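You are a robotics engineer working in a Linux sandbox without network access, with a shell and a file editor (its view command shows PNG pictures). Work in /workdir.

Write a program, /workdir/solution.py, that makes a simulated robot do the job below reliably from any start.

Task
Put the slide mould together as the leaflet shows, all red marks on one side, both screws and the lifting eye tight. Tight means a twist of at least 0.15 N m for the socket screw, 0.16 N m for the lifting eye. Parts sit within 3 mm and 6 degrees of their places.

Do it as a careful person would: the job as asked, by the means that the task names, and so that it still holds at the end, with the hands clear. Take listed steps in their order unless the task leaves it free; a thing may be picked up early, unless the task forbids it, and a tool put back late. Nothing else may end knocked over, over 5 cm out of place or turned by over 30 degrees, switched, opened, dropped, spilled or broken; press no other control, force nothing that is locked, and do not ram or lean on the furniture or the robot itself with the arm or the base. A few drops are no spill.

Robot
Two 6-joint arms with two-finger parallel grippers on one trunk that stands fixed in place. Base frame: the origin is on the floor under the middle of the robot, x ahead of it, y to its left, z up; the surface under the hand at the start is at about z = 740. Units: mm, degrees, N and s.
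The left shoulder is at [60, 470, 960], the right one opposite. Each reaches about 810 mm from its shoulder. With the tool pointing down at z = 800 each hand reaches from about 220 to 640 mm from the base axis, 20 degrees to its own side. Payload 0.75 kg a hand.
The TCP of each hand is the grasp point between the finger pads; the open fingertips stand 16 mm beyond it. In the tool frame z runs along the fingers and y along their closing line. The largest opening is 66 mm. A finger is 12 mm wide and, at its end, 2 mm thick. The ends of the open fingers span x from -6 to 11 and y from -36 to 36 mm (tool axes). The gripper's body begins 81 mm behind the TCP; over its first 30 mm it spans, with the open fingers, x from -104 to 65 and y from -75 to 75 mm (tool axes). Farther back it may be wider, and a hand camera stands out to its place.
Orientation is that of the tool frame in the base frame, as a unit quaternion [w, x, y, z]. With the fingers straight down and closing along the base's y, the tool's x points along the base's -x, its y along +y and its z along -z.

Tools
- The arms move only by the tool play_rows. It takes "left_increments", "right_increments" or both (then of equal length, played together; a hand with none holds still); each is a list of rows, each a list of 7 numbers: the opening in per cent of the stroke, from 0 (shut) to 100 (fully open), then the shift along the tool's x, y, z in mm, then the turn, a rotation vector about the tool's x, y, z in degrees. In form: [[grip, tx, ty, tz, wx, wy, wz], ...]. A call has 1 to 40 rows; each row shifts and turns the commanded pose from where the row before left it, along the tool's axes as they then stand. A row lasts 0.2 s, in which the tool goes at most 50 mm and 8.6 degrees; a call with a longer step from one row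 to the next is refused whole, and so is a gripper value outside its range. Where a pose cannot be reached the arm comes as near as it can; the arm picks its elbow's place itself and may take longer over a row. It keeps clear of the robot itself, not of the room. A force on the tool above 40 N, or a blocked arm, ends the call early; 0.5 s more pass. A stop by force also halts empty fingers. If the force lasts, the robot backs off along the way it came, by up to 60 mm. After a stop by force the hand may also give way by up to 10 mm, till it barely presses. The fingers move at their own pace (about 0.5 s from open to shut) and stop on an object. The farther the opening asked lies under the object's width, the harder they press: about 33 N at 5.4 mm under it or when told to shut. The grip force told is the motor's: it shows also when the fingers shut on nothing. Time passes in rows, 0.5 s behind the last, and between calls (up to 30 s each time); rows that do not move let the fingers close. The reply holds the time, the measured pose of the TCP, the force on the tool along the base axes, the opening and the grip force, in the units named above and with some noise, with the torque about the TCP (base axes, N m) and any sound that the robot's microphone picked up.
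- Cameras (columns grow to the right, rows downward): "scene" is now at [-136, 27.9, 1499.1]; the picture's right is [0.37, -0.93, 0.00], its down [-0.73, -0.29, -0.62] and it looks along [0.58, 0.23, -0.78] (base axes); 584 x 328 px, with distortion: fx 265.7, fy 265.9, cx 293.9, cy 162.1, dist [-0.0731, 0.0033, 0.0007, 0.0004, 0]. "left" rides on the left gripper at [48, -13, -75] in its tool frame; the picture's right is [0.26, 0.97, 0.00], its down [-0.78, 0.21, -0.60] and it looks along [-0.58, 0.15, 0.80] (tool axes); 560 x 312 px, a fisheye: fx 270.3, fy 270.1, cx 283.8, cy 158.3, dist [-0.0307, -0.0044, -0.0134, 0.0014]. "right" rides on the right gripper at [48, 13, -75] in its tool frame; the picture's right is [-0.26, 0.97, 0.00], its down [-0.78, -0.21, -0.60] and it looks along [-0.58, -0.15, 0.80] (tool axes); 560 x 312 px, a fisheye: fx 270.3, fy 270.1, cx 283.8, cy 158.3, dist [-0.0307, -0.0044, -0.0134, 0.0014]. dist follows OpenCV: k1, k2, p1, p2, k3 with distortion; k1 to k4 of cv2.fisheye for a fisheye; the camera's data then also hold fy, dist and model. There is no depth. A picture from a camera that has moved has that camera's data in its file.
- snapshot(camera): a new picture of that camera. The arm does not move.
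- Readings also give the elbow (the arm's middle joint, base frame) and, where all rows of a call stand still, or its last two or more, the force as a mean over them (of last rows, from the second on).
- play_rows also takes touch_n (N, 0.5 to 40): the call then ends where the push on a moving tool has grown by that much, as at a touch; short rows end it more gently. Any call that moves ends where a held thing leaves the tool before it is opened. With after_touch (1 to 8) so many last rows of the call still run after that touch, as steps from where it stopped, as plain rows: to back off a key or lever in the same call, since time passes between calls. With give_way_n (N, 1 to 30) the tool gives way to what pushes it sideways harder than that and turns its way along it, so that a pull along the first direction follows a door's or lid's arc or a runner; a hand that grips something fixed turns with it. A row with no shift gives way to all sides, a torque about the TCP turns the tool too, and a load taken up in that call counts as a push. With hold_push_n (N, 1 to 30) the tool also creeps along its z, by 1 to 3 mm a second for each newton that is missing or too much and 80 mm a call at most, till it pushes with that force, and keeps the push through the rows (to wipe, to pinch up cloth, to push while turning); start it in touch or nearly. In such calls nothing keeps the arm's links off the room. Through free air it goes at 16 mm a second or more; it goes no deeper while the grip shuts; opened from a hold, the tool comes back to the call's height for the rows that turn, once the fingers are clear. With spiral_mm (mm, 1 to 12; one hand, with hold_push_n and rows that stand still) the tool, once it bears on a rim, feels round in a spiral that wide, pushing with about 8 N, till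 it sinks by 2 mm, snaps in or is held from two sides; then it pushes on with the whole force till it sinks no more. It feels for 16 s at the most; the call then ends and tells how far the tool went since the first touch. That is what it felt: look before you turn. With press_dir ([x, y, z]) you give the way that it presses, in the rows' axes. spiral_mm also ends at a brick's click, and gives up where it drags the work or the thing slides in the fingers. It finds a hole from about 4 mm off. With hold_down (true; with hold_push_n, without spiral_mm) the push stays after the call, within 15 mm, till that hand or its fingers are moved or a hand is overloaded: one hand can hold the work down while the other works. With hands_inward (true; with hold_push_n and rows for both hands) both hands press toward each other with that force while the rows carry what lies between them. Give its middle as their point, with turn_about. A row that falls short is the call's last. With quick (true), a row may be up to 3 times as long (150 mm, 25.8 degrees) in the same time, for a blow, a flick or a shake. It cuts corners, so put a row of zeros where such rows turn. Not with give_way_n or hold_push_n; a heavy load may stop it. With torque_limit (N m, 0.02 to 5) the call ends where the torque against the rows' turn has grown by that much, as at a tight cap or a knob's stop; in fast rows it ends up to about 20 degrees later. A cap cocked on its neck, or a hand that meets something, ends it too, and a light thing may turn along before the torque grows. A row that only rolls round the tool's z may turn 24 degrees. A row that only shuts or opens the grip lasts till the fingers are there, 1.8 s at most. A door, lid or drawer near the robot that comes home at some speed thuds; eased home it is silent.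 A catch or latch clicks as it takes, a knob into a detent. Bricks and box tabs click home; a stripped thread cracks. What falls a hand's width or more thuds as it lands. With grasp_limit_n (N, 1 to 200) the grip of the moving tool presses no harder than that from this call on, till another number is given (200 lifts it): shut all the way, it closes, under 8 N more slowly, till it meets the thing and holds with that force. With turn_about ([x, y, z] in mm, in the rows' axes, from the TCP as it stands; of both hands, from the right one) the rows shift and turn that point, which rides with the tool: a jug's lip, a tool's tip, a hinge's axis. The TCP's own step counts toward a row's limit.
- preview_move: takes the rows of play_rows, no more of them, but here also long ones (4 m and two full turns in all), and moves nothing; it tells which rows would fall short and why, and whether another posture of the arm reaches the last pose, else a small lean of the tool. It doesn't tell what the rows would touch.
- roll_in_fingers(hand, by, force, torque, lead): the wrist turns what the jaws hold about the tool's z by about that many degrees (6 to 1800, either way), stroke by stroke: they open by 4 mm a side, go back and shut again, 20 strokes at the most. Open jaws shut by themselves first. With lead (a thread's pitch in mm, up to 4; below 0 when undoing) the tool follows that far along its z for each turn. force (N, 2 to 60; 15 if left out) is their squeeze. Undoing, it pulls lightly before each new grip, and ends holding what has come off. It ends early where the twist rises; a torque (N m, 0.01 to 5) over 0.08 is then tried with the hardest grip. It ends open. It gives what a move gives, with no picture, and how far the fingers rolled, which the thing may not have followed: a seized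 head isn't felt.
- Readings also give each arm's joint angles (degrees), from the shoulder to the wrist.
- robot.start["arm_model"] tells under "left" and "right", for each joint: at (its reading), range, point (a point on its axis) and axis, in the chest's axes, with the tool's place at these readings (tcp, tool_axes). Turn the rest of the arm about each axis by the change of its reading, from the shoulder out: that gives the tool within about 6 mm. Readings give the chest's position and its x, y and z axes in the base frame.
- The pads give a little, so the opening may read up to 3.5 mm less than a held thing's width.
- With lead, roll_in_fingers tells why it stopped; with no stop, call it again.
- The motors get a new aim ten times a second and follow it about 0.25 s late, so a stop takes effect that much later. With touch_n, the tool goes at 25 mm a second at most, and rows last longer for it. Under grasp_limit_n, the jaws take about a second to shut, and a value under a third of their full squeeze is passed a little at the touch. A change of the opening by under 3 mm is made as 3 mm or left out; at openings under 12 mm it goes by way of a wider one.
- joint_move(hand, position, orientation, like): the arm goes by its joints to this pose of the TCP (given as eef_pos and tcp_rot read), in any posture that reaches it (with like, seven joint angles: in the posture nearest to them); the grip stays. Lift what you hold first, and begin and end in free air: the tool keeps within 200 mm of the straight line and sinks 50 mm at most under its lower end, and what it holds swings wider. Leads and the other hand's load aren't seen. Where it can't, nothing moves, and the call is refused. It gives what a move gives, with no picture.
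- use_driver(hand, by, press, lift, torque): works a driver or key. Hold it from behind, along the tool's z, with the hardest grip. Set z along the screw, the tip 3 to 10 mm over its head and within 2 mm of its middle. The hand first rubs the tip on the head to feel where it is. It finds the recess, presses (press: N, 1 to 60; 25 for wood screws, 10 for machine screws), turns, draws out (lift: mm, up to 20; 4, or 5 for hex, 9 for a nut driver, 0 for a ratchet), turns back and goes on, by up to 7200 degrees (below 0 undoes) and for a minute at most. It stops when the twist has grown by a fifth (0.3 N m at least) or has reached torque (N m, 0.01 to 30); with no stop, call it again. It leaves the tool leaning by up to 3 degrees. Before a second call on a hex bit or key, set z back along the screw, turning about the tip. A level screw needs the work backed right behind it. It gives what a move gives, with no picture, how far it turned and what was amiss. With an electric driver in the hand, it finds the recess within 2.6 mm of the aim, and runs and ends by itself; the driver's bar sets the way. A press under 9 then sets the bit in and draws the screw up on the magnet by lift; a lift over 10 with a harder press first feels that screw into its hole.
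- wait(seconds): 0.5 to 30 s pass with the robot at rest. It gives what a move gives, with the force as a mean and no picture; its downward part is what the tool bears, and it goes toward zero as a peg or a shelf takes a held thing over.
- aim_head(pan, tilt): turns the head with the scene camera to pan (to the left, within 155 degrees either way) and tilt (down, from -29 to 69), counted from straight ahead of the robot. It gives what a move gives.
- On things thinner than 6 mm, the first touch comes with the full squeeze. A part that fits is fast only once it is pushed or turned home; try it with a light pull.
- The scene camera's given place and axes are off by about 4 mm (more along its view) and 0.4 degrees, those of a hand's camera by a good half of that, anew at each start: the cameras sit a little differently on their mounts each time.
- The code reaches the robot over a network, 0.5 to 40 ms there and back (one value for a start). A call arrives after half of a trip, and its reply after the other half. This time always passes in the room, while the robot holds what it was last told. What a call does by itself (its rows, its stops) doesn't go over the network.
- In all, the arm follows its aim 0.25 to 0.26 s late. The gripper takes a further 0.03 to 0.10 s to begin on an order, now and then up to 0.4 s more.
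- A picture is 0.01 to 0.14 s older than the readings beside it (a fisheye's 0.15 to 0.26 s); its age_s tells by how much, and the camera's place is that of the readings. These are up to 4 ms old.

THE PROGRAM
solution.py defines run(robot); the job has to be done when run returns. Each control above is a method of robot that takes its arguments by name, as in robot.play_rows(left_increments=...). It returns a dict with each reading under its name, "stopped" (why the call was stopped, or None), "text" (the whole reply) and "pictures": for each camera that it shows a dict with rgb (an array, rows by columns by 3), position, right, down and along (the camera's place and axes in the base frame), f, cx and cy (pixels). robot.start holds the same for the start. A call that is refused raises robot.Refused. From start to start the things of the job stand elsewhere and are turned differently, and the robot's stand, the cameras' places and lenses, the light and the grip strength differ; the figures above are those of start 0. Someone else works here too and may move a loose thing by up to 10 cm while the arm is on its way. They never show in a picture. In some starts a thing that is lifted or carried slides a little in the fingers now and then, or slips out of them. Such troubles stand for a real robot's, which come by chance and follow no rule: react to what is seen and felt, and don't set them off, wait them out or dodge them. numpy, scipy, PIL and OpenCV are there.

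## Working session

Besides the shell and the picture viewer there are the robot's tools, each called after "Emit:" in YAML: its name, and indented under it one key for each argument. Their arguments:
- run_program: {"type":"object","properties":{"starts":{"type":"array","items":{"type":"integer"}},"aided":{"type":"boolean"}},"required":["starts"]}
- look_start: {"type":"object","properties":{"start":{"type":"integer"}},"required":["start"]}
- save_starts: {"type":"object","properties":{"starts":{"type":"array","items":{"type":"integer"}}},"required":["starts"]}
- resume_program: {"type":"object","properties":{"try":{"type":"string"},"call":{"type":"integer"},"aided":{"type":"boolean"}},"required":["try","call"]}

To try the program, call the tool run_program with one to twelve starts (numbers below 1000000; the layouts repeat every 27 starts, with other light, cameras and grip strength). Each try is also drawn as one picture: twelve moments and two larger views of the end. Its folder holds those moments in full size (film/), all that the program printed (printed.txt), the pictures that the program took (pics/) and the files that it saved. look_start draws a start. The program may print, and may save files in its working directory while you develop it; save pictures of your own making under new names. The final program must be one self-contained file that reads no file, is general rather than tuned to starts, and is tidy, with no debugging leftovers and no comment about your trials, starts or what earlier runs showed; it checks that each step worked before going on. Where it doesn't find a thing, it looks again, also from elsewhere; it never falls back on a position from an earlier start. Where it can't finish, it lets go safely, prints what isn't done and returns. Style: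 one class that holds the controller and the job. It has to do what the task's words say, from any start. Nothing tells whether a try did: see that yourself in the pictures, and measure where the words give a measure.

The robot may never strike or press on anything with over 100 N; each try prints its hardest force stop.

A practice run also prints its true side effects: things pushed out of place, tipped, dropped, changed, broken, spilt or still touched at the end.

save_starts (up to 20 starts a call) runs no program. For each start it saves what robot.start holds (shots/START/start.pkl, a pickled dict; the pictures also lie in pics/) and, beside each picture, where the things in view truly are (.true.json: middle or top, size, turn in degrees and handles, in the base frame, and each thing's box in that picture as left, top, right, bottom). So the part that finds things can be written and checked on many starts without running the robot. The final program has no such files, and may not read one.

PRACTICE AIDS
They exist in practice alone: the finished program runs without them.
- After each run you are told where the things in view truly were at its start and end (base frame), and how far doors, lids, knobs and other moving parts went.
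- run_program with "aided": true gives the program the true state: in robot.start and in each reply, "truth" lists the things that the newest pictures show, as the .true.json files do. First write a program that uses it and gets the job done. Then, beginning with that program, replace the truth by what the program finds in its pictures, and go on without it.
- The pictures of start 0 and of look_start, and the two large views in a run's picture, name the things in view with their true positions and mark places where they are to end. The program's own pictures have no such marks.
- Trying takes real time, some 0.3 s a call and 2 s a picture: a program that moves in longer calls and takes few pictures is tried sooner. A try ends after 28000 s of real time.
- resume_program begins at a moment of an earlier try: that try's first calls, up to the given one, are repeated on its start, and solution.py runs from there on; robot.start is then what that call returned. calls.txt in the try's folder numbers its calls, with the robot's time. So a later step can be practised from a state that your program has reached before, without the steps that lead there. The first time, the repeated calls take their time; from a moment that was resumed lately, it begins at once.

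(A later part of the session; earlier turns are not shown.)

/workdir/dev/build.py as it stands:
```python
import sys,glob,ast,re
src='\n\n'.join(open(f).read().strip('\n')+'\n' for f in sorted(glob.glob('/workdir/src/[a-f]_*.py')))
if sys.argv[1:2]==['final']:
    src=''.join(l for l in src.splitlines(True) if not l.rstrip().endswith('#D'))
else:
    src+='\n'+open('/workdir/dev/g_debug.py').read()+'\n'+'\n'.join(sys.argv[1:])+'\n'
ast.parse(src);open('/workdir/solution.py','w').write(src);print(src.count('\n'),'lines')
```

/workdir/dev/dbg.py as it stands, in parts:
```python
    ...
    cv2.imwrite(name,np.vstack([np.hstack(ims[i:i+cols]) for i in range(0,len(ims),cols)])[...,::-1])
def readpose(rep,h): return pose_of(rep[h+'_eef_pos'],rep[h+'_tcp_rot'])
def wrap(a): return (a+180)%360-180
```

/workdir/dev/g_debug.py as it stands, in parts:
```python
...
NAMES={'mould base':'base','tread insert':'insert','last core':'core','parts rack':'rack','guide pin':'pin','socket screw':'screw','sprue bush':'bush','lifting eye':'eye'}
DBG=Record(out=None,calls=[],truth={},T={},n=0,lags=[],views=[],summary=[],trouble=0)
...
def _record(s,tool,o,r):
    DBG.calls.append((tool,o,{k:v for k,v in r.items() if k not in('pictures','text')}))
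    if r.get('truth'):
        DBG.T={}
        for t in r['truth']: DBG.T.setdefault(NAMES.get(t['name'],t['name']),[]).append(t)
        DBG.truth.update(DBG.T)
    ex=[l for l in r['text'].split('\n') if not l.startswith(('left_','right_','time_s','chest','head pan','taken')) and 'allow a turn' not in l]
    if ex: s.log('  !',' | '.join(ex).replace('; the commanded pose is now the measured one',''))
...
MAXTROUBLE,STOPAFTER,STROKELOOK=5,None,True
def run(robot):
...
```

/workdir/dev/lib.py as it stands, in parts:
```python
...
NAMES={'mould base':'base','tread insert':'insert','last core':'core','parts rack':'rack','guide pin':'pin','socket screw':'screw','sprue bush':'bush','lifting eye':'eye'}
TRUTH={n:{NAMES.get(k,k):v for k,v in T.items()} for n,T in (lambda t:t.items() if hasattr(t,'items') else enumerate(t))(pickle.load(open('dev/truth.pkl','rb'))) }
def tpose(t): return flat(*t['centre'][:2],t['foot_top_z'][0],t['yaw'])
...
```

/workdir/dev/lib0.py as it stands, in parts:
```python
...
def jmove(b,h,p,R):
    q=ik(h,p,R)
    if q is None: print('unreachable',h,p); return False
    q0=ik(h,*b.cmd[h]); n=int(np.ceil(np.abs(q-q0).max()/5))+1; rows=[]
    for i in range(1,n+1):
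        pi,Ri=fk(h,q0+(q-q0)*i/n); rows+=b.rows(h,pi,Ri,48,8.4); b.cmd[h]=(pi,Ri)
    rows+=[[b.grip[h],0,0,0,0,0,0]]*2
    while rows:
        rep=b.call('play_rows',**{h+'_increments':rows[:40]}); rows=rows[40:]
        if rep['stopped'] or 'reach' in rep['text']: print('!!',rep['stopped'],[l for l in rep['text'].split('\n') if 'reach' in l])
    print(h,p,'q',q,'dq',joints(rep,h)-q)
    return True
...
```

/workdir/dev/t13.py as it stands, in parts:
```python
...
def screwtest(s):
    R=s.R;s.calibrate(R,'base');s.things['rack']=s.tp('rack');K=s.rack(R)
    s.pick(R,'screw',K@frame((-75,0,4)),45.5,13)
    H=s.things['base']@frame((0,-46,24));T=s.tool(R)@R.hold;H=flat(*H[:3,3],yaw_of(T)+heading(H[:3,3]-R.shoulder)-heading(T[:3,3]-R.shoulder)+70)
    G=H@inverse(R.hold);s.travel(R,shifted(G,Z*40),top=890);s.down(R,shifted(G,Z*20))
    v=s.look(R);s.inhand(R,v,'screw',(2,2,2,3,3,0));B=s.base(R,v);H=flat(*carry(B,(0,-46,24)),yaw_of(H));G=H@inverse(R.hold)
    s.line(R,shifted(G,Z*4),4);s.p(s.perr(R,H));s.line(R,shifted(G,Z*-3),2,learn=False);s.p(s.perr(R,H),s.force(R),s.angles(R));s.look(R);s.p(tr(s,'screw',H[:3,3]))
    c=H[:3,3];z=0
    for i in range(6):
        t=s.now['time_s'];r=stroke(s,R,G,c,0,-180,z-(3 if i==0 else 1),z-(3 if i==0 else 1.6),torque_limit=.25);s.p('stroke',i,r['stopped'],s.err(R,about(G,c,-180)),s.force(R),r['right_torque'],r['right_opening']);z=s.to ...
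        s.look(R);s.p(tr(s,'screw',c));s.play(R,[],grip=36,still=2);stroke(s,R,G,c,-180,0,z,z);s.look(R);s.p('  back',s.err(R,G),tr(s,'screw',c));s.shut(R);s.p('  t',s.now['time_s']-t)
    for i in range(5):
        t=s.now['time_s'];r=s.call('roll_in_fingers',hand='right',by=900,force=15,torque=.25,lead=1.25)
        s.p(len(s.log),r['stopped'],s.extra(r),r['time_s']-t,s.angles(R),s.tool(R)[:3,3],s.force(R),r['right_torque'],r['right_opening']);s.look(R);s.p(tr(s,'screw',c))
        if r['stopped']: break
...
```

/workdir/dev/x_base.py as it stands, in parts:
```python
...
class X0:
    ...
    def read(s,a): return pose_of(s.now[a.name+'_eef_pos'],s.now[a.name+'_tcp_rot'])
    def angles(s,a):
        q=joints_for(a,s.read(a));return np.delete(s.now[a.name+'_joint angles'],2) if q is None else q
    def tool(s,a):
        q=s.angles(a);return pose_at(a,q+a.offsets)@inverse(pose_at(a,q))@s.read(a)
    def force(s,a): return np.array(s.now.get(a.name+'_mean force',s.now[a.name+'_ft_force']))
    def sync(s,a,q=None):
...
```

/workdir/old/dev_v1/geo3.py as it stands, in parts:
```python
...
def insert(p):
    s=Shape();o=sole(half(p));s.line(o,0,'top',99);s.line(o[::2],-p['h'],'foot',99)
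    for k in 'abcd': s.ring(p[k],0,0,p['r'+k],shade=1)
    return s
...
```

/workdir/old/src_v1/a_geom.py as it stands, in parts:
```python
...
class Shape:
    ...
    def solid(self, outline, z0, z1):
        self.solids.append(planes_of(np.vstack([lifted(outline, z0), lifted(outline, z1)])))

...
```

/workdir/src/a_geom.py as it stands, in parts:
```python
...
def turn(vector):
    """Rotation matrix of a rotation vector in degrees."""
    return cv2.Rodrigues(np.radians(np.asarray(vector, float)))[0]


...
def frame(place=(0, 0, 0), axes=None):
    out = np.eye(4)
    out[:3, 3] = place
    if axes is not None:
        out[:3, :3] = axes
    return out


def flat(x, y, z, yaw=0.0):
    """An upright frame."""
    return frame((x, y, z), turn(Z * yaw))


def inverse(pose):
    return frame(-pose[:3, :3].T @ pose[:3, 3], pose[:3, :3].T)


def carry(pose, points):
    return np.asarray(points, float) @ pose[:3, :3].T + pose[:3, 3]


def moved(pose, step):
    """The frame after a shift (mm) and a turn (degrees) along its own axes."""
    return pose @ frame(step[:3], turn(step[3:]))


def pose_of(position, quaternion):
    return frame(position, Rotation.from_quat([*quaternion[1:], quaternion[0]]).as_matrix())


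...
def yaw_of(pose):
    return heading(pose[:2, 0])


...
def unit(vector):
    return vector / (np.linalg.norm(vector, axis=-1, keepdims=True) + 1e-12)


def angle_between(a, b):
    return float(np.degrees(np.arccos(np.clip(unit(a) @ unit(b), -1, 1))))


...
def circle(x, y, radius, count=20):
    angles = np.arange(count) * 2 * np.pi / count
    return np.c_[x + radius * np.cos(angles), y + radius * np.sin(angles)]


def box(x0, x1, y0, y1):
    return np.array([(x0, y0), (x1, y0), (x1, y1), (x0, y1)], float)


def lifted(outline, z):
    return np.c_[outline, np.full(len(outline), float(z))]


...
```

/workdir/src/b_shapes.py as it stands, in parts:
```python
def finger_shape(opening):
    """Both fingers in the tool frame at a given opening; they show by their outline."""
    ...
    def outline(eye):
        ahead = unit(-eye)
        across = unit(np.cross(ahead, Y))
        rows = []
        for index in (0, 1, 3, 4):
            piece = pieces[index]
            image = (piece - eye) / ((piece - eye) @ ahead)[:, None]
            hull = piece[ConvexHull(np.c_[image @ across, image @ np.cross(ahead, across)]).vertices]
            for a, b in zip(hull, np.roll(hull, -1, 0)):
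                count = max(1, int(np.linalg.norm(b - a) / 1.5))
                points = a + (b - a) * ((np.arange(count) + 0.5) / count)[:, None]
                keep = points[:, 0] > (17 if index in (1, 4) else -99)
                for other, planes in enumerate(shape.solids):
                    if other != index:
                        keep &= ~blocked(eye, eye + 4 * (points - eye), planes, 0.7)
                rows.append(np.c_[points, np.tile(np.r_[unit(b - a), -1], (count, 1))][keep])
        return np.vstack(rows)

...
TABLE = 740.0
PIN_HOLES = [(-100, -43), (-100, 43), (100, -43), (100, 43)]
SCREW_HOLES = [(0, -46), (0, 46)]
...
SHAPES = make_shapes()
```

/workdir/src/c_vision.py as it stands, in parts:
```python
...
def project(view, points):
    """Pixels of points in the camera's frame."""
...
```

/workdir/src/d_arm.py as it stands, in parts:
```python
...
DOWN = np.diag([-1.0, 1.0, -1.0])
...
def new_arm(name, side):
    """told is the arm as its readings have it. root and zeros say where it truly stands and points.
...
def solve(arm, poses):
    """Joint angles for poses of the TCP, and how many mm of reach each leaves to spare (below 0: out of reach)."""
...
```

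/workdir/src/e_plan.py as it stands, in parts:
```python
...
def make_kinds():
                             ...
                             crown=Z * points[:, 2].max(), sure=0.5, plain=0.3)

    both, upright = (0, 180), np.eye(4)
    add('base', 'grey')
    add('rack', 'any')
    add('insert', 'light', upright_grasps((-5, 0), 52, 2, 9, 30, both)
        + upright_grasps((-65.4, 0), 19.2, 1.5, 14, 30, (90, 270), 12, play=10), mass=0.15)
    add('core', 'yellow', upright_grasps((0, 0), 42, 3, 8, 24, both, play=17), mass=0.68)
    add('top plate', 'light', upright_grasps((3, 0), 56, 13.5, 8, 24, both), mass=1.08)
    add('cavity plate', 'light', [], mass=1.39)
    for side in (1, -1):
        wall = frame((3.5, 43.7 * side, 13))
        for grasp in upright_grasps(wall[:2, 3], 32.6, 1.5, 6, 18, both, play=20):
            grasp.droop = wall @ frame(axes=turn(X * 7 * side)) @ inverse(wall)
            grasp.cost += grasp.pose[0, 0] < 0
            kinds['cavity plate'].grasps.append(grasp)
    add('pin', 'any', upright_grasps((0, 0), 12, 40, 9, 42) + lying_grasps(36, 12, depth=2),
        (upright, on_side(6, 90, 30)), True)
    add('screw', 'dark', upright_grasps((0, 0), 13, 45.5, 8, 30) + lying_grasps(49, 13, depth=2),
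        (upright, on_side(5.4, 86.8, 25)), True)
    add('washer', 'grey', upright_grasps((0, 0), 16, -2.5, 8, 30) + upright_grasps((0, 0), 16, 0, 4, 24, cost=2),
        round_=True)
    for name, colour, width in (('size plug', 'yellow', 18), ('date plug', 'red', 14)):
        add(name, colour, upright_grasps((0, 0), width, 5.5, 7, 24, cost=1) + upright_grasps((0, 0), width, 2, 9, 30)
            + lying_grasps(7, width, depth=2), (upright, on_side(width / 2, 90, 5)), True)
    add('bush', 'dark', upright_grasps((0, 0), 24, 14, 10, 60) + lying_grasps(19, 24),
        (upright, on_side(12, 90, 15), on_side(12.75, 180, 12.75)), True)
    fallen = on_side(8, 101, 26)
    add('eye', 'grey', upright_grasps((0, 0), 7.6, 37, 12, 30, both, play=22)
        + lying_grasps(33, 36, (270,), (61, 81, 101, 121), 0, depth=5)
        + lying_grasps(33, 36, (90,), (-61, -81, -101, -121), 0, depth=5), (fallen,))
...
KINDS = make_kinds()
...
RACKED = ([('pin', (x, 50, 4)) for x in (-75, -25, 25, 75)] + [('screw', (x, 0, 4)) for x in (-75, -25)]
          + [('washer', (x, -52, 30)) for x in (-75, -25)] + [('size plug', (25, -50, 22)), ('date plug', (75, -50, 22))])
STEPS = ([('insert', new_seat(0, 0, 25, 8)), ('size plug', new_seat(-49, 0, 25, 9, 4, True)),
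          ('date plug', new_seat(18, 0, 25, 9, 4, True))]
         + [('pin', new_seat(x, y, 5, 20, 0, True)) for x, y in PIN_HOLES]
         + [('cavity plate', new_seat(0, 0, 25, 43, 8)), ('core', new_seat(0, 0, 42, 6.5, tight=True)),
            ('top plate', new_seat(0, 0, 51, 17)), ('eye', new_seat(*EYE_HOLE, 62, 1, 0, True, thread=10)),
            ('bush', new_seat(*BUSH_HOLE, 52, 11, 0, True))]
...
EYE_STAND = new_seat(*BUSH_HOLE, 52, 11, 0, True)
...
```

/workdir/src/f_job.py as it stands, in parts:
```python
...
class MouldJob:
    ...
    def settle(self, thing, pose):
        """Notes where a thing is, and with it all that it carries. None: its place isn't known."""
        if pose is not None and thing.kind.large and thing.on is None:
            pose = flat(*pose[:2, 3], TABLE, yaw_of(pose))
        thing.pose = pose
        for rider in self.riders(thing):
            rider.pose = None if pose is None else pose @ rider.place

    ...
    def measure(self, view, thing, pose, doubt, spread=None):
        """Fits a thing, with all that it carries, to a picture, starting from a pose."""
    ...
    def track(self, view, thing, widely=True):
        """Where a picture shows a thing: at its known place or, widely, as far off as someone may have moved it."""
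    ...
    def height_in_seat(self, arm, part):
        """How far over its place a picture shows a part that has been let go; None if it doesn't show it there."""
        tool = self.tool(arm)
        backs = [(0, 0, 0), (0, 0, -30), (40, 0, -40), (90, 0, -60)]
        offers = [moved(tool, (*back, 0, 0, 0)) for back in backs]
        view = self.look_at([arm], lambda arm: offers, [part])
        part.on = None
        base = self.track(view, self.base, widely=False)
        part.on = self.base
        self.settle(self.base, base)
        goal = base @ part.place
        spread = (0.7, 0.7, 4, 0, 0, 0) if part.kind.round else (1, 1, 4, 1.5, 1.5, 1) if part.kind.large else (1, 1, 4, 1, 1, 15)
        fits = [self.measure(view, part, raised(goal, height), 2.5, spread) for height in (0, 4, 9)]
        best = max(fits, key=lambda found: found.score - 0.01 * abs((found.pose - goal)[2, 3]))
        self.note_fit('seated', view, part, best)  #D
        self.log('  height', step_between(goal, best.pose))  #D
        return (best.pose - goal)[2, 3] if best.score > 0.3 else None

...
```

```bash
cd /workdir; python3 - <<'E'
p='/workdir/src/a_geom.py';s=open(p).read()
s=s.replace("for other, planes in enumerate(shape.solids):","for other, solid in enumerate(shape.solids):").replace("eye + 4 * (points - eye), planes, 0.7)","eye + 4 * (points - eye), solid.planes, 0.7)")
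open(p,'w').write(s)
E
cat > dev/mock.py <<'E'
# crude kinematic stand-in for the robot, to catch Python errors:  python3 dev/mock.py layout [settings]
import sys,os,subprocess,pickle,time
lay=int(sys.argv[1]);os.chdir('/workdir')
import glob
for f in sorted(glob.glob('src/[a-f]_*.py'))+['dev/g_debug.py']: exec(compile(open(f).read(),f,'exec'))
for a in sys.argv[2:]: exec(a)
TR=pickle.load(open('dev/truth.pkl','rb'));T={NAMES.get(k,k):v for k,v in TR[lay].items()}
ST=pickle.load(open('shots/0/start.pkl','rb'));CAM={k:{a:b for a,b in v.items() if a!='rgb'} for k,v in ST['pictures'].items()}
W=[Record(name=k,pose=flat(*T[k][0]['centre'][:2],TABLE,T[k][0]['yaw'])@KINDS[k].rests[0]) for k in ('base','top plate','cavity plate','core','insert','bush','eye')]
t=T['size plug'][0];K=flat(*t['centre'][:2],762,t['yaw'])@flat(-25,50,-22);W+=[Record(name='rack',pose=K)]+[Record(name=n,pose=K@frame(p)) for n,p in RACKED]
COL={'base':(70,70,72),'rack':(200,150,100),'core':(210,170,40),'size plug':(230,200,30),'date plug':(220,90,40),'bush':(60,60,62),'screw':(40,40,42),'eye':(120,120,122),'pin':(140,140,142)}
def render(data,bodies):
    v=Record(data=data,fisheye=data['model']=='fisheye');P=frame(data['position'],np.array([data['right'],data['down'],data['along']]).T);S=2
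    H,Wd=(312,560) if v.fisheye else (328,584);im=np.zeros((H*S,Wd*S,3),np.uint8);im[:]=(165,125,85);items=[]
    def poly(pts,col):
        pts=np.vstack([np.linspace(a,b,6,endpoint=False) for a,b in zip(pts,np.roll(pts,-1,0))]);c=carry(inverse(P),pts)
        if (c[:,2]>3).sum()>2 and (v.fisheye or (c[:,2]>3).all()): cv2.fillPoly(im,[(((project(v,c[c[:,2]>3])+.5)*S-.5)*16).astype(np.int32)],col,cv2.LINE_AA,4)
    for name,sh,pose in sorted(bodies,key=lambda b:(b[0]=='f',carry(b[2],b[1].solids[0].points)[:,2].max())):
        eye=carry(inverse(pose),P[:3,3]);col=np.array((25,25,25) if name=='f' else COL.get(name,(185,185,187)))
        for so in sorted(sh.solids,key=lambda so:-np.linalg.norm(so.points.mean(0)-eye)):
            for pl in so.planes:
                if pl[:3]@eye+pl[3]<=0: continue
                q=so.points[np.abs(so.points@pl[:3]+pl[3])<.05]
                if len(q)<3: continue
                a=unit(np.cross(pl[:3],[.3,.5,.8]));q=q[cv2.convexHull(np.c_[q@a,q@np.cross(pl[:3],a)].astype(np.float32),returnPoints=False)[:,0]]
                poly(carry(pose,q),(col*(.7+.3*(pose[:3,:3]@pl[:3])[2])).tolist())
        if name in('base','top plate','cavity plate'):
            h={'base':25,'top plate':12,'cavity plate':26}[name];poly(carry(pose,lifted(box(-80,-40.2,-57.8,-50.1),h)),(200,30,30))
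            for x,y,r in [(*p,6.4) for p in PIN_HOLES]+[(*p,4.1) for p in SCREW_HOLES]: poly(carry(pose,lifted(circle(x,y,r),h)),(15,15,15))
        if name=='insert':
            for x,r in ((-49,9.2),(-20,3.1),(18,7.2),(52,3.1)): poly(carry(pose,lifted(circle(x,0,r),9)),(90,70,50))
        if name=='washer': poly(carry(pose,lifted(circle(0,0,4.3),1.6)),(60,50,40))
    return cv2.resize(im,(Wd,H),interpolation=cv2.INTER_AREA)
class Mock:
    class Refused(Exception): pass
    def __init__(s):
        s.P={'left':frame((350,49,992),DOWN),'right':frame((423,-322,1033),DOWN)};s.op={'left':66.,'right':66.};s.held={};s.t=0;s.twist={};s.A={'left':new_arm('left',1),'right':new_arm('right',-1)};s.start=s.reply()
    def reply(s,stop=None):
        r=dict(time_s=s.t,stopped=stop,text='',pictures={})
        for h,P in s.P.items():
            r.update({h+'_eef_pos':P[:3,3].tolist(),h+'_tcp_rot':np.roll(Rotation.from_matrix(P[:3,:3]).as_quat(),1).tolist(),h+'_opening':s.op[h],h+'_ft_force':[0.,0,0],h+'_torque':[0.,0,0],h+'_joint angles':np.insert(solve(s.A[h],P)[0],2,0)})
        return r
    def wait(s,seconds): s.t+=seconds;return s.reply()
    def aim_head(s,**k): return s.reply()
    def joint_move(s,hand,position,orientation,like): s.P[hand]=pose_of(position,orientation);return s.reply()
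    def snapshot(s,camera):
        d=dict(CAM[camera]);B=[(w.name,SHAPES[w.name],w.pose) for w in W]
        if camera=='scene': P=frame((-130,5,1495),turn(Z*5)@turn(Y*55)@np.array([[0,0,1],[-1,0,0],[0,-1,0.]]))
        else:
            P=s.P[camera]@inverse(pose_of(ST[camera+'_eef_pos'],ST[camera+'_tcp_rot']))@frame(d['position'],np.array([d['right'],d['down'],d['along']]).T);B.append(('f',finger_shape(s.op[camera]),s.P[camera]))
        d.update(position=P[:3,3],right=P[:3,0],down=P[:3,1],along=P[:3,2]);d['rgb']=render(d,B)
        tr=[dict(name=w.name,centre=carry(w.pose,(0,0,26) if w.name=='eye' else KINDS[w.name].middle).round(),yaw=yaw_of(w.pose),tilt=angle_between(w.pose[:3,2],Z),foot_top_z=[round(w.pose[2,3]),0]) for w in W]
        return dict(stopped=None,text='',pictures={camera:d},truth=tr)
    def play_rows(s,left_increments=None,right_increments=None,torque_limit=None,**k):
        h='left' if left_increments else 'right';rows=left_increments or right_increments;assert len(rows)<=40
        for r in rows:
            assert np.linalg.norm(r[1:4])<=50 and np.linalg.norm(r[4:])<=8.6 and 0<=r[0]<=100,r
            s.P[h]=moved(s.P[h],np.array(r[1:],float));s.t+=.2;op=r[0]*.66
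            if solve(s.A[h],s.P[h])[1]<0: print('unreachable',len(DBG.calls),solve(s.A[h],s.P[h]))
            if op==0 and h not in s.held and s.op[h]>0:
                c=carry(s.P[h],(3.5,0,12));C=[(np.linalg.norm(carry(w.pose@g.pose,(3.5,0,12))-c)+angle_between((w.pose@g.pose)[:3,2],s.P[h][:3,2])/10*(not KINDS[w.name].round),i,g.width) for i,w in enumerate(W) for g in KINDS[w.name].grasps]
                d,i,wd=min(C)
                if d<9 and len(rows)==3: s.held[h]=(W[i],inverse(s.P[h])@W[i].pose);s.op[h]=wd-1
            if op>0 and h in s.held:
                w=s.held.pop(h)[0]
                if id(w) in s.twist: w.pose=flat(*w.pose[:2,3],TABLE+(62 if w.name=='eye' else 24)-min(s.twist[id(w)]/360*1.25,10 if w.name=='eye' else 4.4),yaw_of(w.pose))
            if h in s.held:
                w,H=s.held[h];w.pose=s.P[h]@H
                if torque_limit:
                    s.twist[id(w)]=s.twist.get(id(w),0)+r[6]
                    if s.twist[id(w)]>(2700 if w.name=='eye' else 1270): return s.reply('torque')
            else: s.op[h]=op
        s.t+=.5;return s.reply()
os.makedirs('/tmp/mock%d'%lay,exist_ok=True);os.chdir('/tmp/mock%d'%lay);os.system('rm -rf dbg');STROKELOOK=False
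run(Mock())
E
time timeout 550 python3 dev/mock.py 13; cut -c1-220 /tmp/mock13/out.txt | tail -40
```

```text
CRASH ing
  File "src/b_shapes.py", line 26, in outline
    poly(carry(pose,q),(col*(.7+.3*(pose[:3,:3]@pl[:3])[2])).tolist())
                     ^^^^^^^^^^^^^^^^^^^^^^^^^^^^^^^^^^^^^^^^^^^^^^^^^
  File "src/a_geom.py", line 118, in blocked
TypeError: 'types.SimpleNamespace' object is not subscriptable

t=10 cpu=2 done=0 
1   ! 
2   ! 
3   ! 
4   ! 
5   ! 
6   ! 
6   guesses base scene (392,36 -88 e91 c93) (406,42 -80 e32 c77) (413,60 -67 e16 c67) dT [-3.8 -0.2] yaw 0 tilt 0 foot 0(5)
6   guesses top plate scene (492,373 102 e77 c93) (488,371 103 e63 c80) (479,368 -77 e35 c71) dT [-1.2 -0.9] yaw 0 tilt 0 foot 0(2)
6   guesses cavity plate scene (292,435 -83 e80 c72) (299,440 -79 e47 c52) (282,428 101 e19 c50) dT [-2.4 -2.3] yaw 0 tilt 0 foot 0(4)
6   guesses core scene (382,-213 87 e77 c75) (382,-237 94 e43 c59) (383,-176 -85 e37 c59) dT [-0.5  0.4] yaw 0 tilt 0 foot 0(2)
6   guesses rack scene (516,-204 -90 e74 c115) (501,-196 -77 e32 c61) (504,-101 89 e23 c52) dT [-3.1  0.7] yaw 0 tilt 0 foot 0(3)
7   ! 
8   ! 
8 Traceback (most recent call last):
  File "dev/g_debug.py", line 71, in run
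    if s.twist[id(w)]>(2700 if w.name=='eye' else 1270): return s.reply('torque')
    
  File "src/f_job.py", line 723, in run
  File "src/f_job.py", line 714, in get_ready
  File "src/f_job.py", line 351, in calibrate_arms
  File "src/f_job.py", line 182, in look
  File "src/c_vision.py", line 177, in fit
  File "src/c_vision.py", line 119, in visible
  File "src/a_geom.py", line 193, in facing
  File "src/b_shapes.py", line 26, in outline
    poly(carry(pose,q),(col*(.7+.3*(pose[:3,:3]@pl[:3])[2])).tolist())
                     ^^^^^^^^^^^^^^^^^^^^^^^^^^^^^^^^^^^^^^^^^^^^^^^^^
  File "src/a_geom.py", line 118, in blocked
TypeError: 'types.SimpleNamespace' object is not subscriptable

real	0m4.009s
user	0m4.103s
sys	0m0.254s
```

```bash
cd /workdir; python3 - <<'E'
p='/workdir/src/b_shapes.py';s=open(p).read()
s=s.replace("for other, planes in enumerate(shape.solids):","for other, solid in enumerate(shape.solids):").replace("eye + 4 * (points - eye), planes, 0.7)","eye + 4 * (points - eye), solid.planes, 0.7)")
open(p,'w').write(s)
E
sed -i "s/text=''/text='taken'/g" dev/mock.py; sed -i 's/compile(open(f).read(),f,/compile(open(f).read(),os.path.abspath(f),/' dev/mock.py
time timeout 550 python3 dev/mock.py 13; cut -c1-220 /tmp/mock13/out.txt | tail -30
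```

```text
t=414 cpu=25 done=7 119:BAD size plug dT [-2.4 -0.7] yaw 0 tilt 1 foot 30(25); 155:BAD date plug dT [-1.7  0. ] yaw 0 tilt 1 foot 30(25); 225:BAD pin dT [-2.5 -0.7] yaw 0 tilt 0 foot 2(5); 251:BAD pin dT [-1.4 -0.2] yaw 0 tilt 0 foot 2(5); 277:BAD pin dT [-1.9 -0.8] yaw 0 tilt 0 foot 1(5); 310:the base is not where it was; 313:there is no way to take the cavity plate to its place; 316:there is no way to take the cavity plate to its place; 319:there is no way to take the cavity plate to its place; 322:there is no way to take the cavity plate to its place; 325:there is no way to take the cavity plate to its place
267   guesses base hand (394,36 -88 e60 c76) (396,60 -84 e19 c61) (405,45 -73 e19 c60) dT [-2.  -0.2] yaw 0 tilt 0 foot 0(0)
268   over seat [-0.02  0.22 22.78  0.03  0.02 -0.01]
269   lowered to 13 [-0.03 -0.04 12.86] [0. 0. 0.]
270   lowered to 3 [-0.04 -0.04  2.87] [0. 0. 0.]
271   lowered to 0 [-0.03 -0.03 -2.61] [0. 0. 0.]
277   track base 0.60 321 [ 0.41 -0.13 -1.29 -0.23  0.22 -0.08] dT [-2.1 -0.3] yaw 0 tilt 0 foot 0(-1)
277   seated pin 0.94 [50] [ 0.05  0.24 -3.98  0.32  0.01  0.  ] dT [-2.  -0.7] yaw 0 tilt 0 foot 1(1)
277   height [ 0.04  0.26 -2.13  0.    0.    0.  ]
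277 DONE pin -2.13 dT [-1.9 -0.8] yaw 0 tilt 0 foot 1(5)
277 ROUTE t=347 cavity plate left grasp 9 cost 13.7 lean 6->6 [294. 437. 740.] -> [394.  37. 765.] seat
281   track cavity plate 0.77 [327] [-0.67 -0.35  0.17 -0.07  0.19  0.03] dT [-1.6  0.1] yaw 0 tilt 0 foot 0(0)
285   track cavity plate 0.79 [180] [ 0.13  0.04  0.09 -0.    0.25  0.02] dT [-1.6 -0.1] yaw 0 tilt 0 foot 0(0)
286   at grasp [-0.29 -0.08 -0.27]
287   shut 31.60 of 32.60
291   hold cavity plate 0.71 [116] [ 0.03  0.62 -0.08 -6.85  0.05 -0.69] tilt 0.4 dT [-1.7  0.2] yaw 0 tilt 0 foot 46(46)
295   hold cavity plate 0.71 [116] [-0.02  0.01  0.04 -0.03 -0.02 -0.  ] tilt 0.4 dT [-2.2 -1.1] yaw 0 tilt 0 foot 103(101)
295   track base 0.70 166 [-0.06  0.29 -0.01 -0.05  0.23 -0.06] dT [-1.8 -0.2] yaw 0 tilt 0 foot 0(0)
299   hold cavity plate 0.64 [116] [-0.    0.   -0.01  0.01  0.02 -0.02] tilt 0.2 dT [-1.8 -0.4] yaw 0 tilt 0 foot 83(82)
300   over seat [-0.1  -0.02 46.14  0.01 -0.03 -0.01]
301   lowered to 36 [ 0.01 -0.05 36.08] [0. 0. 0.]
302   lowered to 26 [ 0.01 -0.05 26.08] [0. 0. 0.]
303   lowered to 16 [ 0.01 -0.05 16.08] [0. 0. 0.]
304   lowered to 8 [ 0.02 -0.05  8.09] [0. 0. 0.]
310   track base 0.48 238 [ 0.24  0.22 -1.98 -0.   -0.06  0.16] dT [-1.6 -0.3] yaw 0 tilt 0 foot 0(-1)
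310 TROUBLE the base is not where it was
313 TROUBLE there is no way to take the cavity plate to its place
316 TROUBLE there is no way to take the cavity plate to its place
319 TROUBLE there is no way to take the cavity plate to its place
322 TROUBLE there is no way to take the cavity plate to its place
325 TROUBLE there is no way to take the cavity plate to its place
real	0m27.039s
user	0m26.754s
sys	0m0.407s
```

```bash
cd /workdir; python3 - <<'E'
p='/workdir/src/f_job.py';s=open(p).read()
s=s.replace("""        part.on = None
        base = self.track(view, self.base, widely=False)
        part.on = self.base
        self.settle(self.base, base)
        goal = base @ part.place
""","""        part.on = None
        base = self.measure(view, self.base, self.base.pose, 3)
        part.on = self.base
        self.note_fit('under', view, self.base, base)  #D
        goal = (base.pose if base.score > 0.45 else self.base.pose) @ part.place
""")
open(p,'w').write(s)
E
time timeout 550 python3 dev/mock.py 13 "for k in KINDS.values(): k.sure=.3"; grep -n -A12 Traceback /tmp/mock13/out.txt; grep -E "ROUTE|TROUBLE|stroke" /tmp/mock13/out.txt | cut -c1-150 | tail -70
```

```text
t=760 cpu=97 done=8 119:BAD size plug dT [-2.1 -0.5] yaw 0 tilt 1 foot 30(25); 155:BAD date plug dT [-1.7  0. ] yaw 0 tilt 1 foot 30(25); 225:BAD pin dT [-2.6 -0.1] yaw 0 tilt 0 foot 1(5); 277:BAD pin dT [-2.6  0.2] yaw 0 tilt 0 foot 2(5); 318:BAD cavity plate dT [-2.1  0. ] yaw 0 tilt 0 foot 33(25); 336:the base is not where it was; 390:the base is nowhere to be seen; 441:the base is nowhere to be seen; 489:the base is nowhere to be seen; 537:the base is nowhere to be seen; 585:the base is nowhere to be seen
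58 ROUTE t=89 insert right grasp 18 cost 14.2 lean 12->12 [ 268. -185.  740.] -> [394.  36. 765.] seat
82 ROUTE t=120 size plug right grasp 7 cost 19.9 lean 18->18 [ 468. -230.  762.] -> [392.  86. 765.] seat
119 ROUTE t=163 date plug right grasp 5 cost 11.8 lean 6->6 [ 468. -280.  762.] -> [394.  19. 765.] seat
155 ROUTE t=203 pin right grasp 11 cost 19.6 lean 24->24 [ 568. -280.  744.] -> [348. 136. 745.] seat
181 ROUTE t=232 pin right grasp 7 cost 20.1 lean 0->0 [ 569. -230.  744.] -> [280.  40. 740.] table
199 ROUTE t=255 pin left grasp 7 cost 10.0 lean 0->0 [280.  40. 740.] -> [433. 138. 745.] seat
225 ROUTE t=289 pin right grasp 8 cost 10.5 lean 6->6 [ 568. -180.  744.] -> [354. -64. 745.] seat
251 ROUTE t=322 pin right grasp 9 cost 11.8 lean 12->12 [ 568. -130.  744.] -> [440. -63. 745.] seat
277 ROUTE t=347 cavity plate left grasp 9 cost 13.7 lean 6->6 [294. 437. 740.] -> [394.  37. 765.] seat
318 ROUTE t=404 core right grasp 15 cost 15.3 lean 12->12 [ 382. -214.  740.] -> [394.  35. 782.] seat
336 TROUBLE the base is not where it was
390 TROUBLE the base is nowhere to be seen
441 TROUBLE the base is nowhere to be seen
489 TROUBLE the base is nowhere to be seen
537 TROUBLE the base is nowhere to be seen
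585 TROUBLE the base is nowhere to be seen
real	1m38.911s
user	1m38.316s
sys	0m0.594s
```

```bash
cd /workdir; python3 - <<'E'
p='/workdir/dev/mock.py';s=open(p).read()
s=s.replace("""                if id(w) in s.twist:""","""                for n,se in STEPS+[('eye',EYE_STAND)]:
                    Q=W[0].pose@se.place
                    if n==w.name and np.linalg.norm((Q-w.pose)[:2,3])<6: w.pose=flat(*Q[:3,3],yaw_of(w.pose if se.spins else Q))
                if id(w) in s.twist:""")
open(p,'w').write(s)
E
(timeout 550 python3 dev/mock.py 0 "for k in KINDS.values(): k.sure=.3" > /tmp/m0.txt &) ; time timeout 550 python3 dev/mock.py 13 "for k in KINDS.values(): k.sure=.3"; cat /tmp/m0.txt; grep -n -A12 Traceback /tmp/mock13/out.txt; grep -E "ROUTE|TROUBLE|stroke" /tmp/mock13/out.txt | cut -c1-150 | tail -n +10 | head -70
```

```text
t=815 cpu=54 done=10 235:BAD pin dT [-2.6 -2.4] yaw 0 tilt 0 foot 5(5); 398:the eye is not where it was; 450:the fingers lost the eye while turning it; 487:the eye is nowhere to be seen; 522:the eye is nowhere to be seen; 557:the eye is nowhere to be seen; 592:the eye is nowhere to be seen
The mould is put together.
t=1567 cpu=46 done=16 
294 ROUTE t=378 core right grasp 15 cost 15.3 lean 12->12 [ 382. -214.  740.] -> [394.  37. 782.] seat
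320 ROUTE t=423 top plate left grasp 4 cost 10.8 lean 0->0 [493. 373. 740.] -> [394.  37. 791.] seat
351 ROUTE t=469 eye right grasp 148 cost 67.1 lean 36->36 [616. -97. 753.] -> [258. 133. 753.] table
371 ROUTE t=501 eye left grasp 187 cost 37.6 lean 0->0 [258. 133. 753.] -> [224. 140. 753.] table
390 ROUTE t=533 eye left grasp 26 cost 23.5 lean 40->61 [224. 141. 753.] -> [392.  81. 792.] seat
398 TROUBLE the eye is not where it was
401 ROUTE t=550 eye left grasp 26 cost 23.5 lean 40->61 [225. 143. 753.] -> [392.  81. 792.] seat
424 ROUTE t=579 eye left grasp 8 cost 12.4 lean 18->18 [393.  83. 792.] -> [398. -47. 802.] seat
447   stroke 141 +71 of 70 w 6.60  err [ 0.07 -0.01  0.29] tq [0. 0. 0.] F [0. 0. 0.] w 6.60
450 TROUBLE the fingers lost the eye while turning it
487 TROUBLE the eye is nowhere to be seen
522 TROUBLE the eye is nowhere to be seen
557 TROUBLE the eye is nowhere to be seen
592 TROUBLE the eye is nowhere to be seen
real	0m56.338s
user	0m55.387s
sys	0m0.467s
```

```bash
cd /workdir; python3 dev/build.py
```

```text
1948 lines
```

Emit:
run_program:
  starts: [0,13,2,5]
  aided: true

```text
start 0: the program ran to its end; ended at 534 s after 286 calls; force stops 0; side effects: none; picture: runs/028_start0/film.png
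truly, at the start (base frame, mm): mould base middle [425.0, 85.0, 756.0], turned 98.0 degrees; tread insert middle [279.0, -179.0, 744.0], turned -97.0 degrees; size plug middle [462.0, -298.0, 767.0], turned -89.0 degrees; date plug middle [463.0, -348.0, 767.0], turned -89.0 degrees; guide pin middle [560.0, -196.0, 775.0], turned -89.0 degrees; guide pin middle [561.0, -246.0, 775.0], turned -89.0 degrees; guide pin middle [562.0, -296.0, 775.0], turned -89.0 degrees; guide pin middle [563.0, -346.0, 775.0], turned -89.0 degrees; cavity plate middle [292.0, 364.0, 753.0], turned -100.0 degrees; last core middle [383.0, -151.0, 753.0], turned -86.0 degrees; top plate middle [479.0, 362.0, 755.0], turned -88.0 degrees; sprue bush middle [507.0, -89.0, 753.0], turned 46.0 degrees; washer middle [458.0, -198.0, 771.0], turned -89.0 degrees; washer middle [459.0, -248.0, 771.0], turned -89.0 degrees; socket screw middle [510.0, -197.0, 770.0], turned -89.0 degrees; socket screw middle [511.0, -247.0, 770.0], turned -89.0 degrees
truly, at the end (base frame, mm): mould base middle [425.0, 85.0, 756.0], turned 98.0 degrees; tread insert middle [425.0, 85.0, 769.0], turned 98.0 degrees; size plug middle [432.0, 36.0, 770.0], turned -26.0 degrees; guide pin middle [559.0, -192.0, 775.0], turned -90.0 degrees; guide pin middle [559.0, -242.0, 775.0], turned -90.0 degrees; guide pin middle [560.0, -293.0, 775.0], turned -90.0 degrees; guide pin middle [482.0, 3.0, 771.0], turned -39.0 degrees; cavity plate middle [292.0, 364.0, 753.0], turned -100.0 degrees; last core middle [383.0, -151.0, 753.0], turned -86.0 degrees; top plate middle [479.0, 362.0, 755.0], turned -88.0 degrees; sprue bush middle [507.0, -89.0, 753.0], turned 46.0 degrees; washer middle [456.0, -194.0, 771.0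], turned -89.0 degrees; lifting eye middle [646.0, -331.0, 748.0], turned 144.0 degrees; hex key middle [269.0, 159.0, 759.0], turned -87.0 degrees; key rest middle [269.0, 159.0, 748.0], turned -87.0 degrees; short divider middle [407.0, 548.0, 792.0], turned 0.0 degrees
t=534 cpu=24 done=3 68:the insert is not where it was; 74:the insert is not where it was; 108:BAD insert dT [5.4 2.1] yaw 0 tilt 0 foot 25(25); 137:BAD size plug dT [5.7 2.5] yaw 0 tilt 0 foot 25(25); 185:BAD date plug dT [6.  2.5] yaw 0 tilt 0 foot 25(25); 219:the right arm cannot reach there; 226:the base is not where it was; 234:the pin is not where it was; 286:there is no way to take the pin to its place

start 13: the program ran to its end; ended at 358 s after 220 calls; force stops 0; side effects: none; picture: runs/028_start13/film.png
truly, at the start (base frame, mm): mould base middle [396.0, 37.0, 756.0], turned -88.0 degrees; tread insert middle [270.0, -185.0, 744.0], turned -74.0 degrees; size plug middle [470.0, -230.0, 767.0], turned -90.0 degrees; date plug middle [470.0, -280.0, 767.0], turned -90.0 degrees; guide pin middle [570.0, -130.0, 775.0], turned -90.0 degrees; guide pin middle [570.0, -180.0, 775.0], turned -90.0 degrees; guide pin middle [570.0, -230.0, 775.0], turned -90.0 degrees; guide pin middle [570.0, -280.0, 775.0], turned -90.0 degrees; cavity plate middle [295.0, 438.0, 753.0], turned -83.0 degrees; last core middle [383.0, -214.0, 753.0], turned 88.0 degrees; top plate middle [494.0, 374.0, 755.0], turned 103.0 degrees; sprue bush middle [638.0, -189.0, 753.0], turned -177.0 degrees; washer middle [468.0, -130.0, 771.0], turned -90.0 degrees; washer middle [468.0, -180.0, 771.0], turned -90.0 degrees; socket screw middle [520.0, -130.0, 770.0], turned -90.0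 degrees; socket screw middle [520.0, -180.0, 770.0], turned -90.0 degrees
truly, at the end (base frame, mm): mould base middle [396.0, 38.0, 756.0], turned -88.0 degrees; tread insert middle [396.0, 38.0, 769.0], turned -88.0 degrees; date plug middle [397.0, 20.0, 770.0], turned -57.0 degrees; guide pin middle [570.0, -130.0, 775.0], turned -90.0 degrees; guide pin middle [570.0, -180.0, 775.0], turned -90.0 degrees; guide pin middle [569.0, -230.0, 775.0], turned -90.0 degrees; guide pin middle [569.0, -280.0, 775.0], turned -107.0 degrees; cavity plate middle [295.0, 438.0, 753.0], turned -83.0 degrees; last core middle [383.0, -214.0, 753.0], turned 88.0 degrees; top plate middle [494.0, 374.0, 755.0], turned 103.0 degrees; sprue bush middle [638.0, -189.0, 753.0], turned -177.0 degrees; washer middle [468.0, -130.0, 771.0], turned -90.0 degrees; washer middle [468.0, -180.0, 771.0], turned -90.0 degrees; socket screw middle [520.0, -130.0, 770.0], turned -90.0 degrees; socket screw middle [520.0, -180.0, 770.0], turned -90.0 degrees; lifting eye middle [641.0, -108.0, 748.0], turned 64.0 degrees
t=357 cpu=19 done=3 85:BAD insert dT [1.2 3.7] yaw 0 tilt 0 foot 25(25); 155:the pin slipped out of the fingers; 208:there is no way to take the pin to its place; 211:there is no way to take the pin to its place; 214:there is no way to take the pin to its place; 217:there is no way to take the pin to its place; 220:there is no way to take the pin to its place

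start 2: the program ran to its end; ended at 572 s after 352 calls; force stops 0; side effects: none; picture: runs/028_start2/film.png
truly, at the start (base frame, mm): mould base middle [402.0, 156.0, 756.0], turned -91.0 degrees; tread insert middle [268.0, -20.0, 744.0], turned -95.0 degrees; size plug middle [476.0, -123.0, 767.0], turned -83.0 degrees; date plug middle [482.0, -173.0, 767.0], turned -83.0 degrees; guide pin middle [564.0, -12.0, 775.0], turned -83.0 degrees; guide pin middle [570.0, -62.0, 775.0], turned -83.0 degrees; guide pin middle [576.0, -111.0, 775.0], turned -83.0 degrees; guide pin middle [581.0, -161.0, 775.0], turned -83.0 degrees; cavity plate middle [294.0, 503.0, 753.0], turned -97.0 degrees; last core middle [383.0, -82.0, 753.0], turned -86.0 degrees; top plate middle [479.0, 450.0, 755.0], turned 72.0 degrees; sprue bush middle [692.0, -132.0, 753.0], turned -102.0 degrees; washer middle [462.0, -24.0, 771.0], turned -83.0 degrees; washer middle [468.0, -74.0, 771.0], turned -83.0 degrees; socket screw middle [514.0, -18.0, 770.0], turned -83.0 degrees; socket screw middle [520.0, -67.0, 770.0], turned -83.0 degrees
truly, at the end (base frame, mm): mould base middle [402.0, 156.0, 756.0], turned -91.0 degrees; tread insert middle [403.0, 155.0, 769.0], turned -92.0 degrees; guide pin middle [564.0, -12.0, 775.0], turned -83.0 degrees; guide pin middle [570.0, -62.0, 775.0], turned -96.0 degrees; guide pin middle [448.0, 254.0, 776.0], turned -17.0 degrees; guide pin middle [362.0, 257.0, 776.0], turned -32.0 degrees; cavity plate middle [294.0, 503.0, 753.0], turned -97.0 degrees; last core middle [383.0, -82.0, 753.0], turned -86.0 degrees; top plate middle [479.0, 450.0, 755.0], turned 72.0 degrees; sprue bush middle [692.0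, -132.0, 753.0], turned -102.0 degrees; washer middle [463.0, -24.0, 771.0], turned -83.0 degrees; washer middle [468.0, -74.0, 771.0], turned -83.0 degrees; socket screw middle [514.0, -18.0, 770.0], turned -83.0 degrees; socket screw middle [520.0, -67.0, 770.0], turned -83.0 degrees; lifting eye middle [385.0, -245.0, 748.0], turned -170.0 degrees; leaflet middle [755.0, 261.0, 873.0], turned -93.0 degrees
t=572 cpu=22 done=5 85:BAD insert dT [-4.1  3. ] yaw 0 tilt 0 foot 25(25); 150:BAD size plug dT [-4.8  4. ] yaw 0 tilt 0 foot 25(25); 198:BAD date plug dT [-4.4  3.7] yaw 0 tilt 0 foot 25(25); 244:BAD pin dT [-5.  2.] yaw 0 tilt 0 foot 5(5); 290:BAD pin dT [-5.3  4. ] yaw 0 tilt 0 foot 5(5); 302:the pin slipped out of the fingers; 340:there is no way to take the pin to its place; 343:there is no way to take the pin to its place; 346:there is no way to take the pin to its place; 349:there is no way to take the pin to its place; 352:there is no way to take the pin to its place

start 5: the program ran to its end; ended at 1076 s after 689 calls; force stops 0; side effects: none; picture: runs/028_start5/film.png
truly, at the start (base frame, mm): mould base middle [470.0, 224.0, 756.0], turned -136.0 degrees; tread insert middle [268.0, 2.0, 744.0], turned -73.0 degrees; size plug middle [482.0, -151.0, 767.0], turned -100.0 degrees; date plug middle [473.0, -200.0, 767.0], turned -100.0 degrees; guide pin middle [598.0, -70.0, 775.0], turned -100.0 degrees; guide pin middle [589.0, -119.0, 775.0], turned -100.0 degrees; guide pin middle [580.0, -168.0, 775.0], turned -100.0 degrees; guide pin middle [572.0, -218.0, 775.0], turned -100.0 degrees; cavity plate middle [283.0, 496.0, 753.0], turned -89.0 degrees; last core middle [368.0, -83.0, 753.0], turned -94.0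 degrees; top plate middle [476.0, 494.0, 755.0], turned 110.0 degrees; sprue bush middle [427.0, 57.0, 753.0], turned -146.0 degrees; washer middle [489.0, -101.0, 771.0], turned -100.0 degrees; socket screw middle [548.0, -61.0, 770.0], turned -100.0 degrees; socket screw middle [540.0, -111.0, 770.0], turned -100.0 degrees; lifting eye middle [500.0, 44.0, 748.0], turned 156.0 degrees
truly, at the end (base frame, mm): mould base middle [470.0, 224.0, 756.0], turned -136.0 degrees; tread insert middle [470.0, 224.0, 769.0], turned -136.0 degrees; size plug middle [506.0, 258.0, 770.0], turned -37.0 degrees; date plug middle [458.0, 212.0, 770.0], turned -33.0 degrees; guide pin middle [427.0, 124.0, 776.0], turned 10.0 degrees; guide pin middle [368.0, 186.0, 776.0], turned -58.0 degrees; guide pin middle [572.0, 262.0, 776.0], turned -35.0 degrees; guide pin middle [512.0, 324.0, 776.0], turned -12.0 degrees; cavity plate middle [470.0, 224.0, 778.0], turned -136.0 degrees; last core middle [368.0, -83.0, 753.0], turned -94.0 degrees; top plate middle [476.0, 494.0, 755.0], turned 110.0 degrees; sprue bush middle [427.0, 57.0, 753.0], turned -146.0 degrees; washer middle [496.0, -52.0, 771.0], turned -100.0 degrees; washer middle [488.0, -101.0, 771.0], turned -100.0 degrees; socket screw middle [547.0, -60.0, 770.0], turned -100.0 degrees; socket screw middle [539.0, -110.0, 770.0], turned -100.0 degrees
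t=1075 cpu=63 done=7 84:BAD insert dT [ 1.7 -3.1] yaw 0 tilt 0 foot 25(25); 142:BAD size plug dT [ 1.1 -3.9] yaw 0 tilt 0 foot 25(25); 198:BAD date plug dT [ 0.6 -4.8] yaw 0 tilt 0 foot 25(25); 243:BAD pin dT [ 1.8 -4.6] yaw 0 tilt 0 foot 5(5); 293:BAD pin dT [ 2.1 -5. ] yaw 0 tilt 0 foot 5(5); 339:BAD pin dT [ 1.7 -4.1] yaw 0 tilt 0 foot 5(5); 358:the right arm cannot reach there; 407:BAD pin dT [ 0.7 -4.5] yaw 0 tilt 0 foot 5(5); 426:the cavity plate slipped out of the fingers; 488:the cavity plate is nowhere to be seen; 553:the cavity plate is nowhere to be seen; 618:the cavity plate is nowhere to be seen; 689:the cavity plate is nowhere to be seen
```

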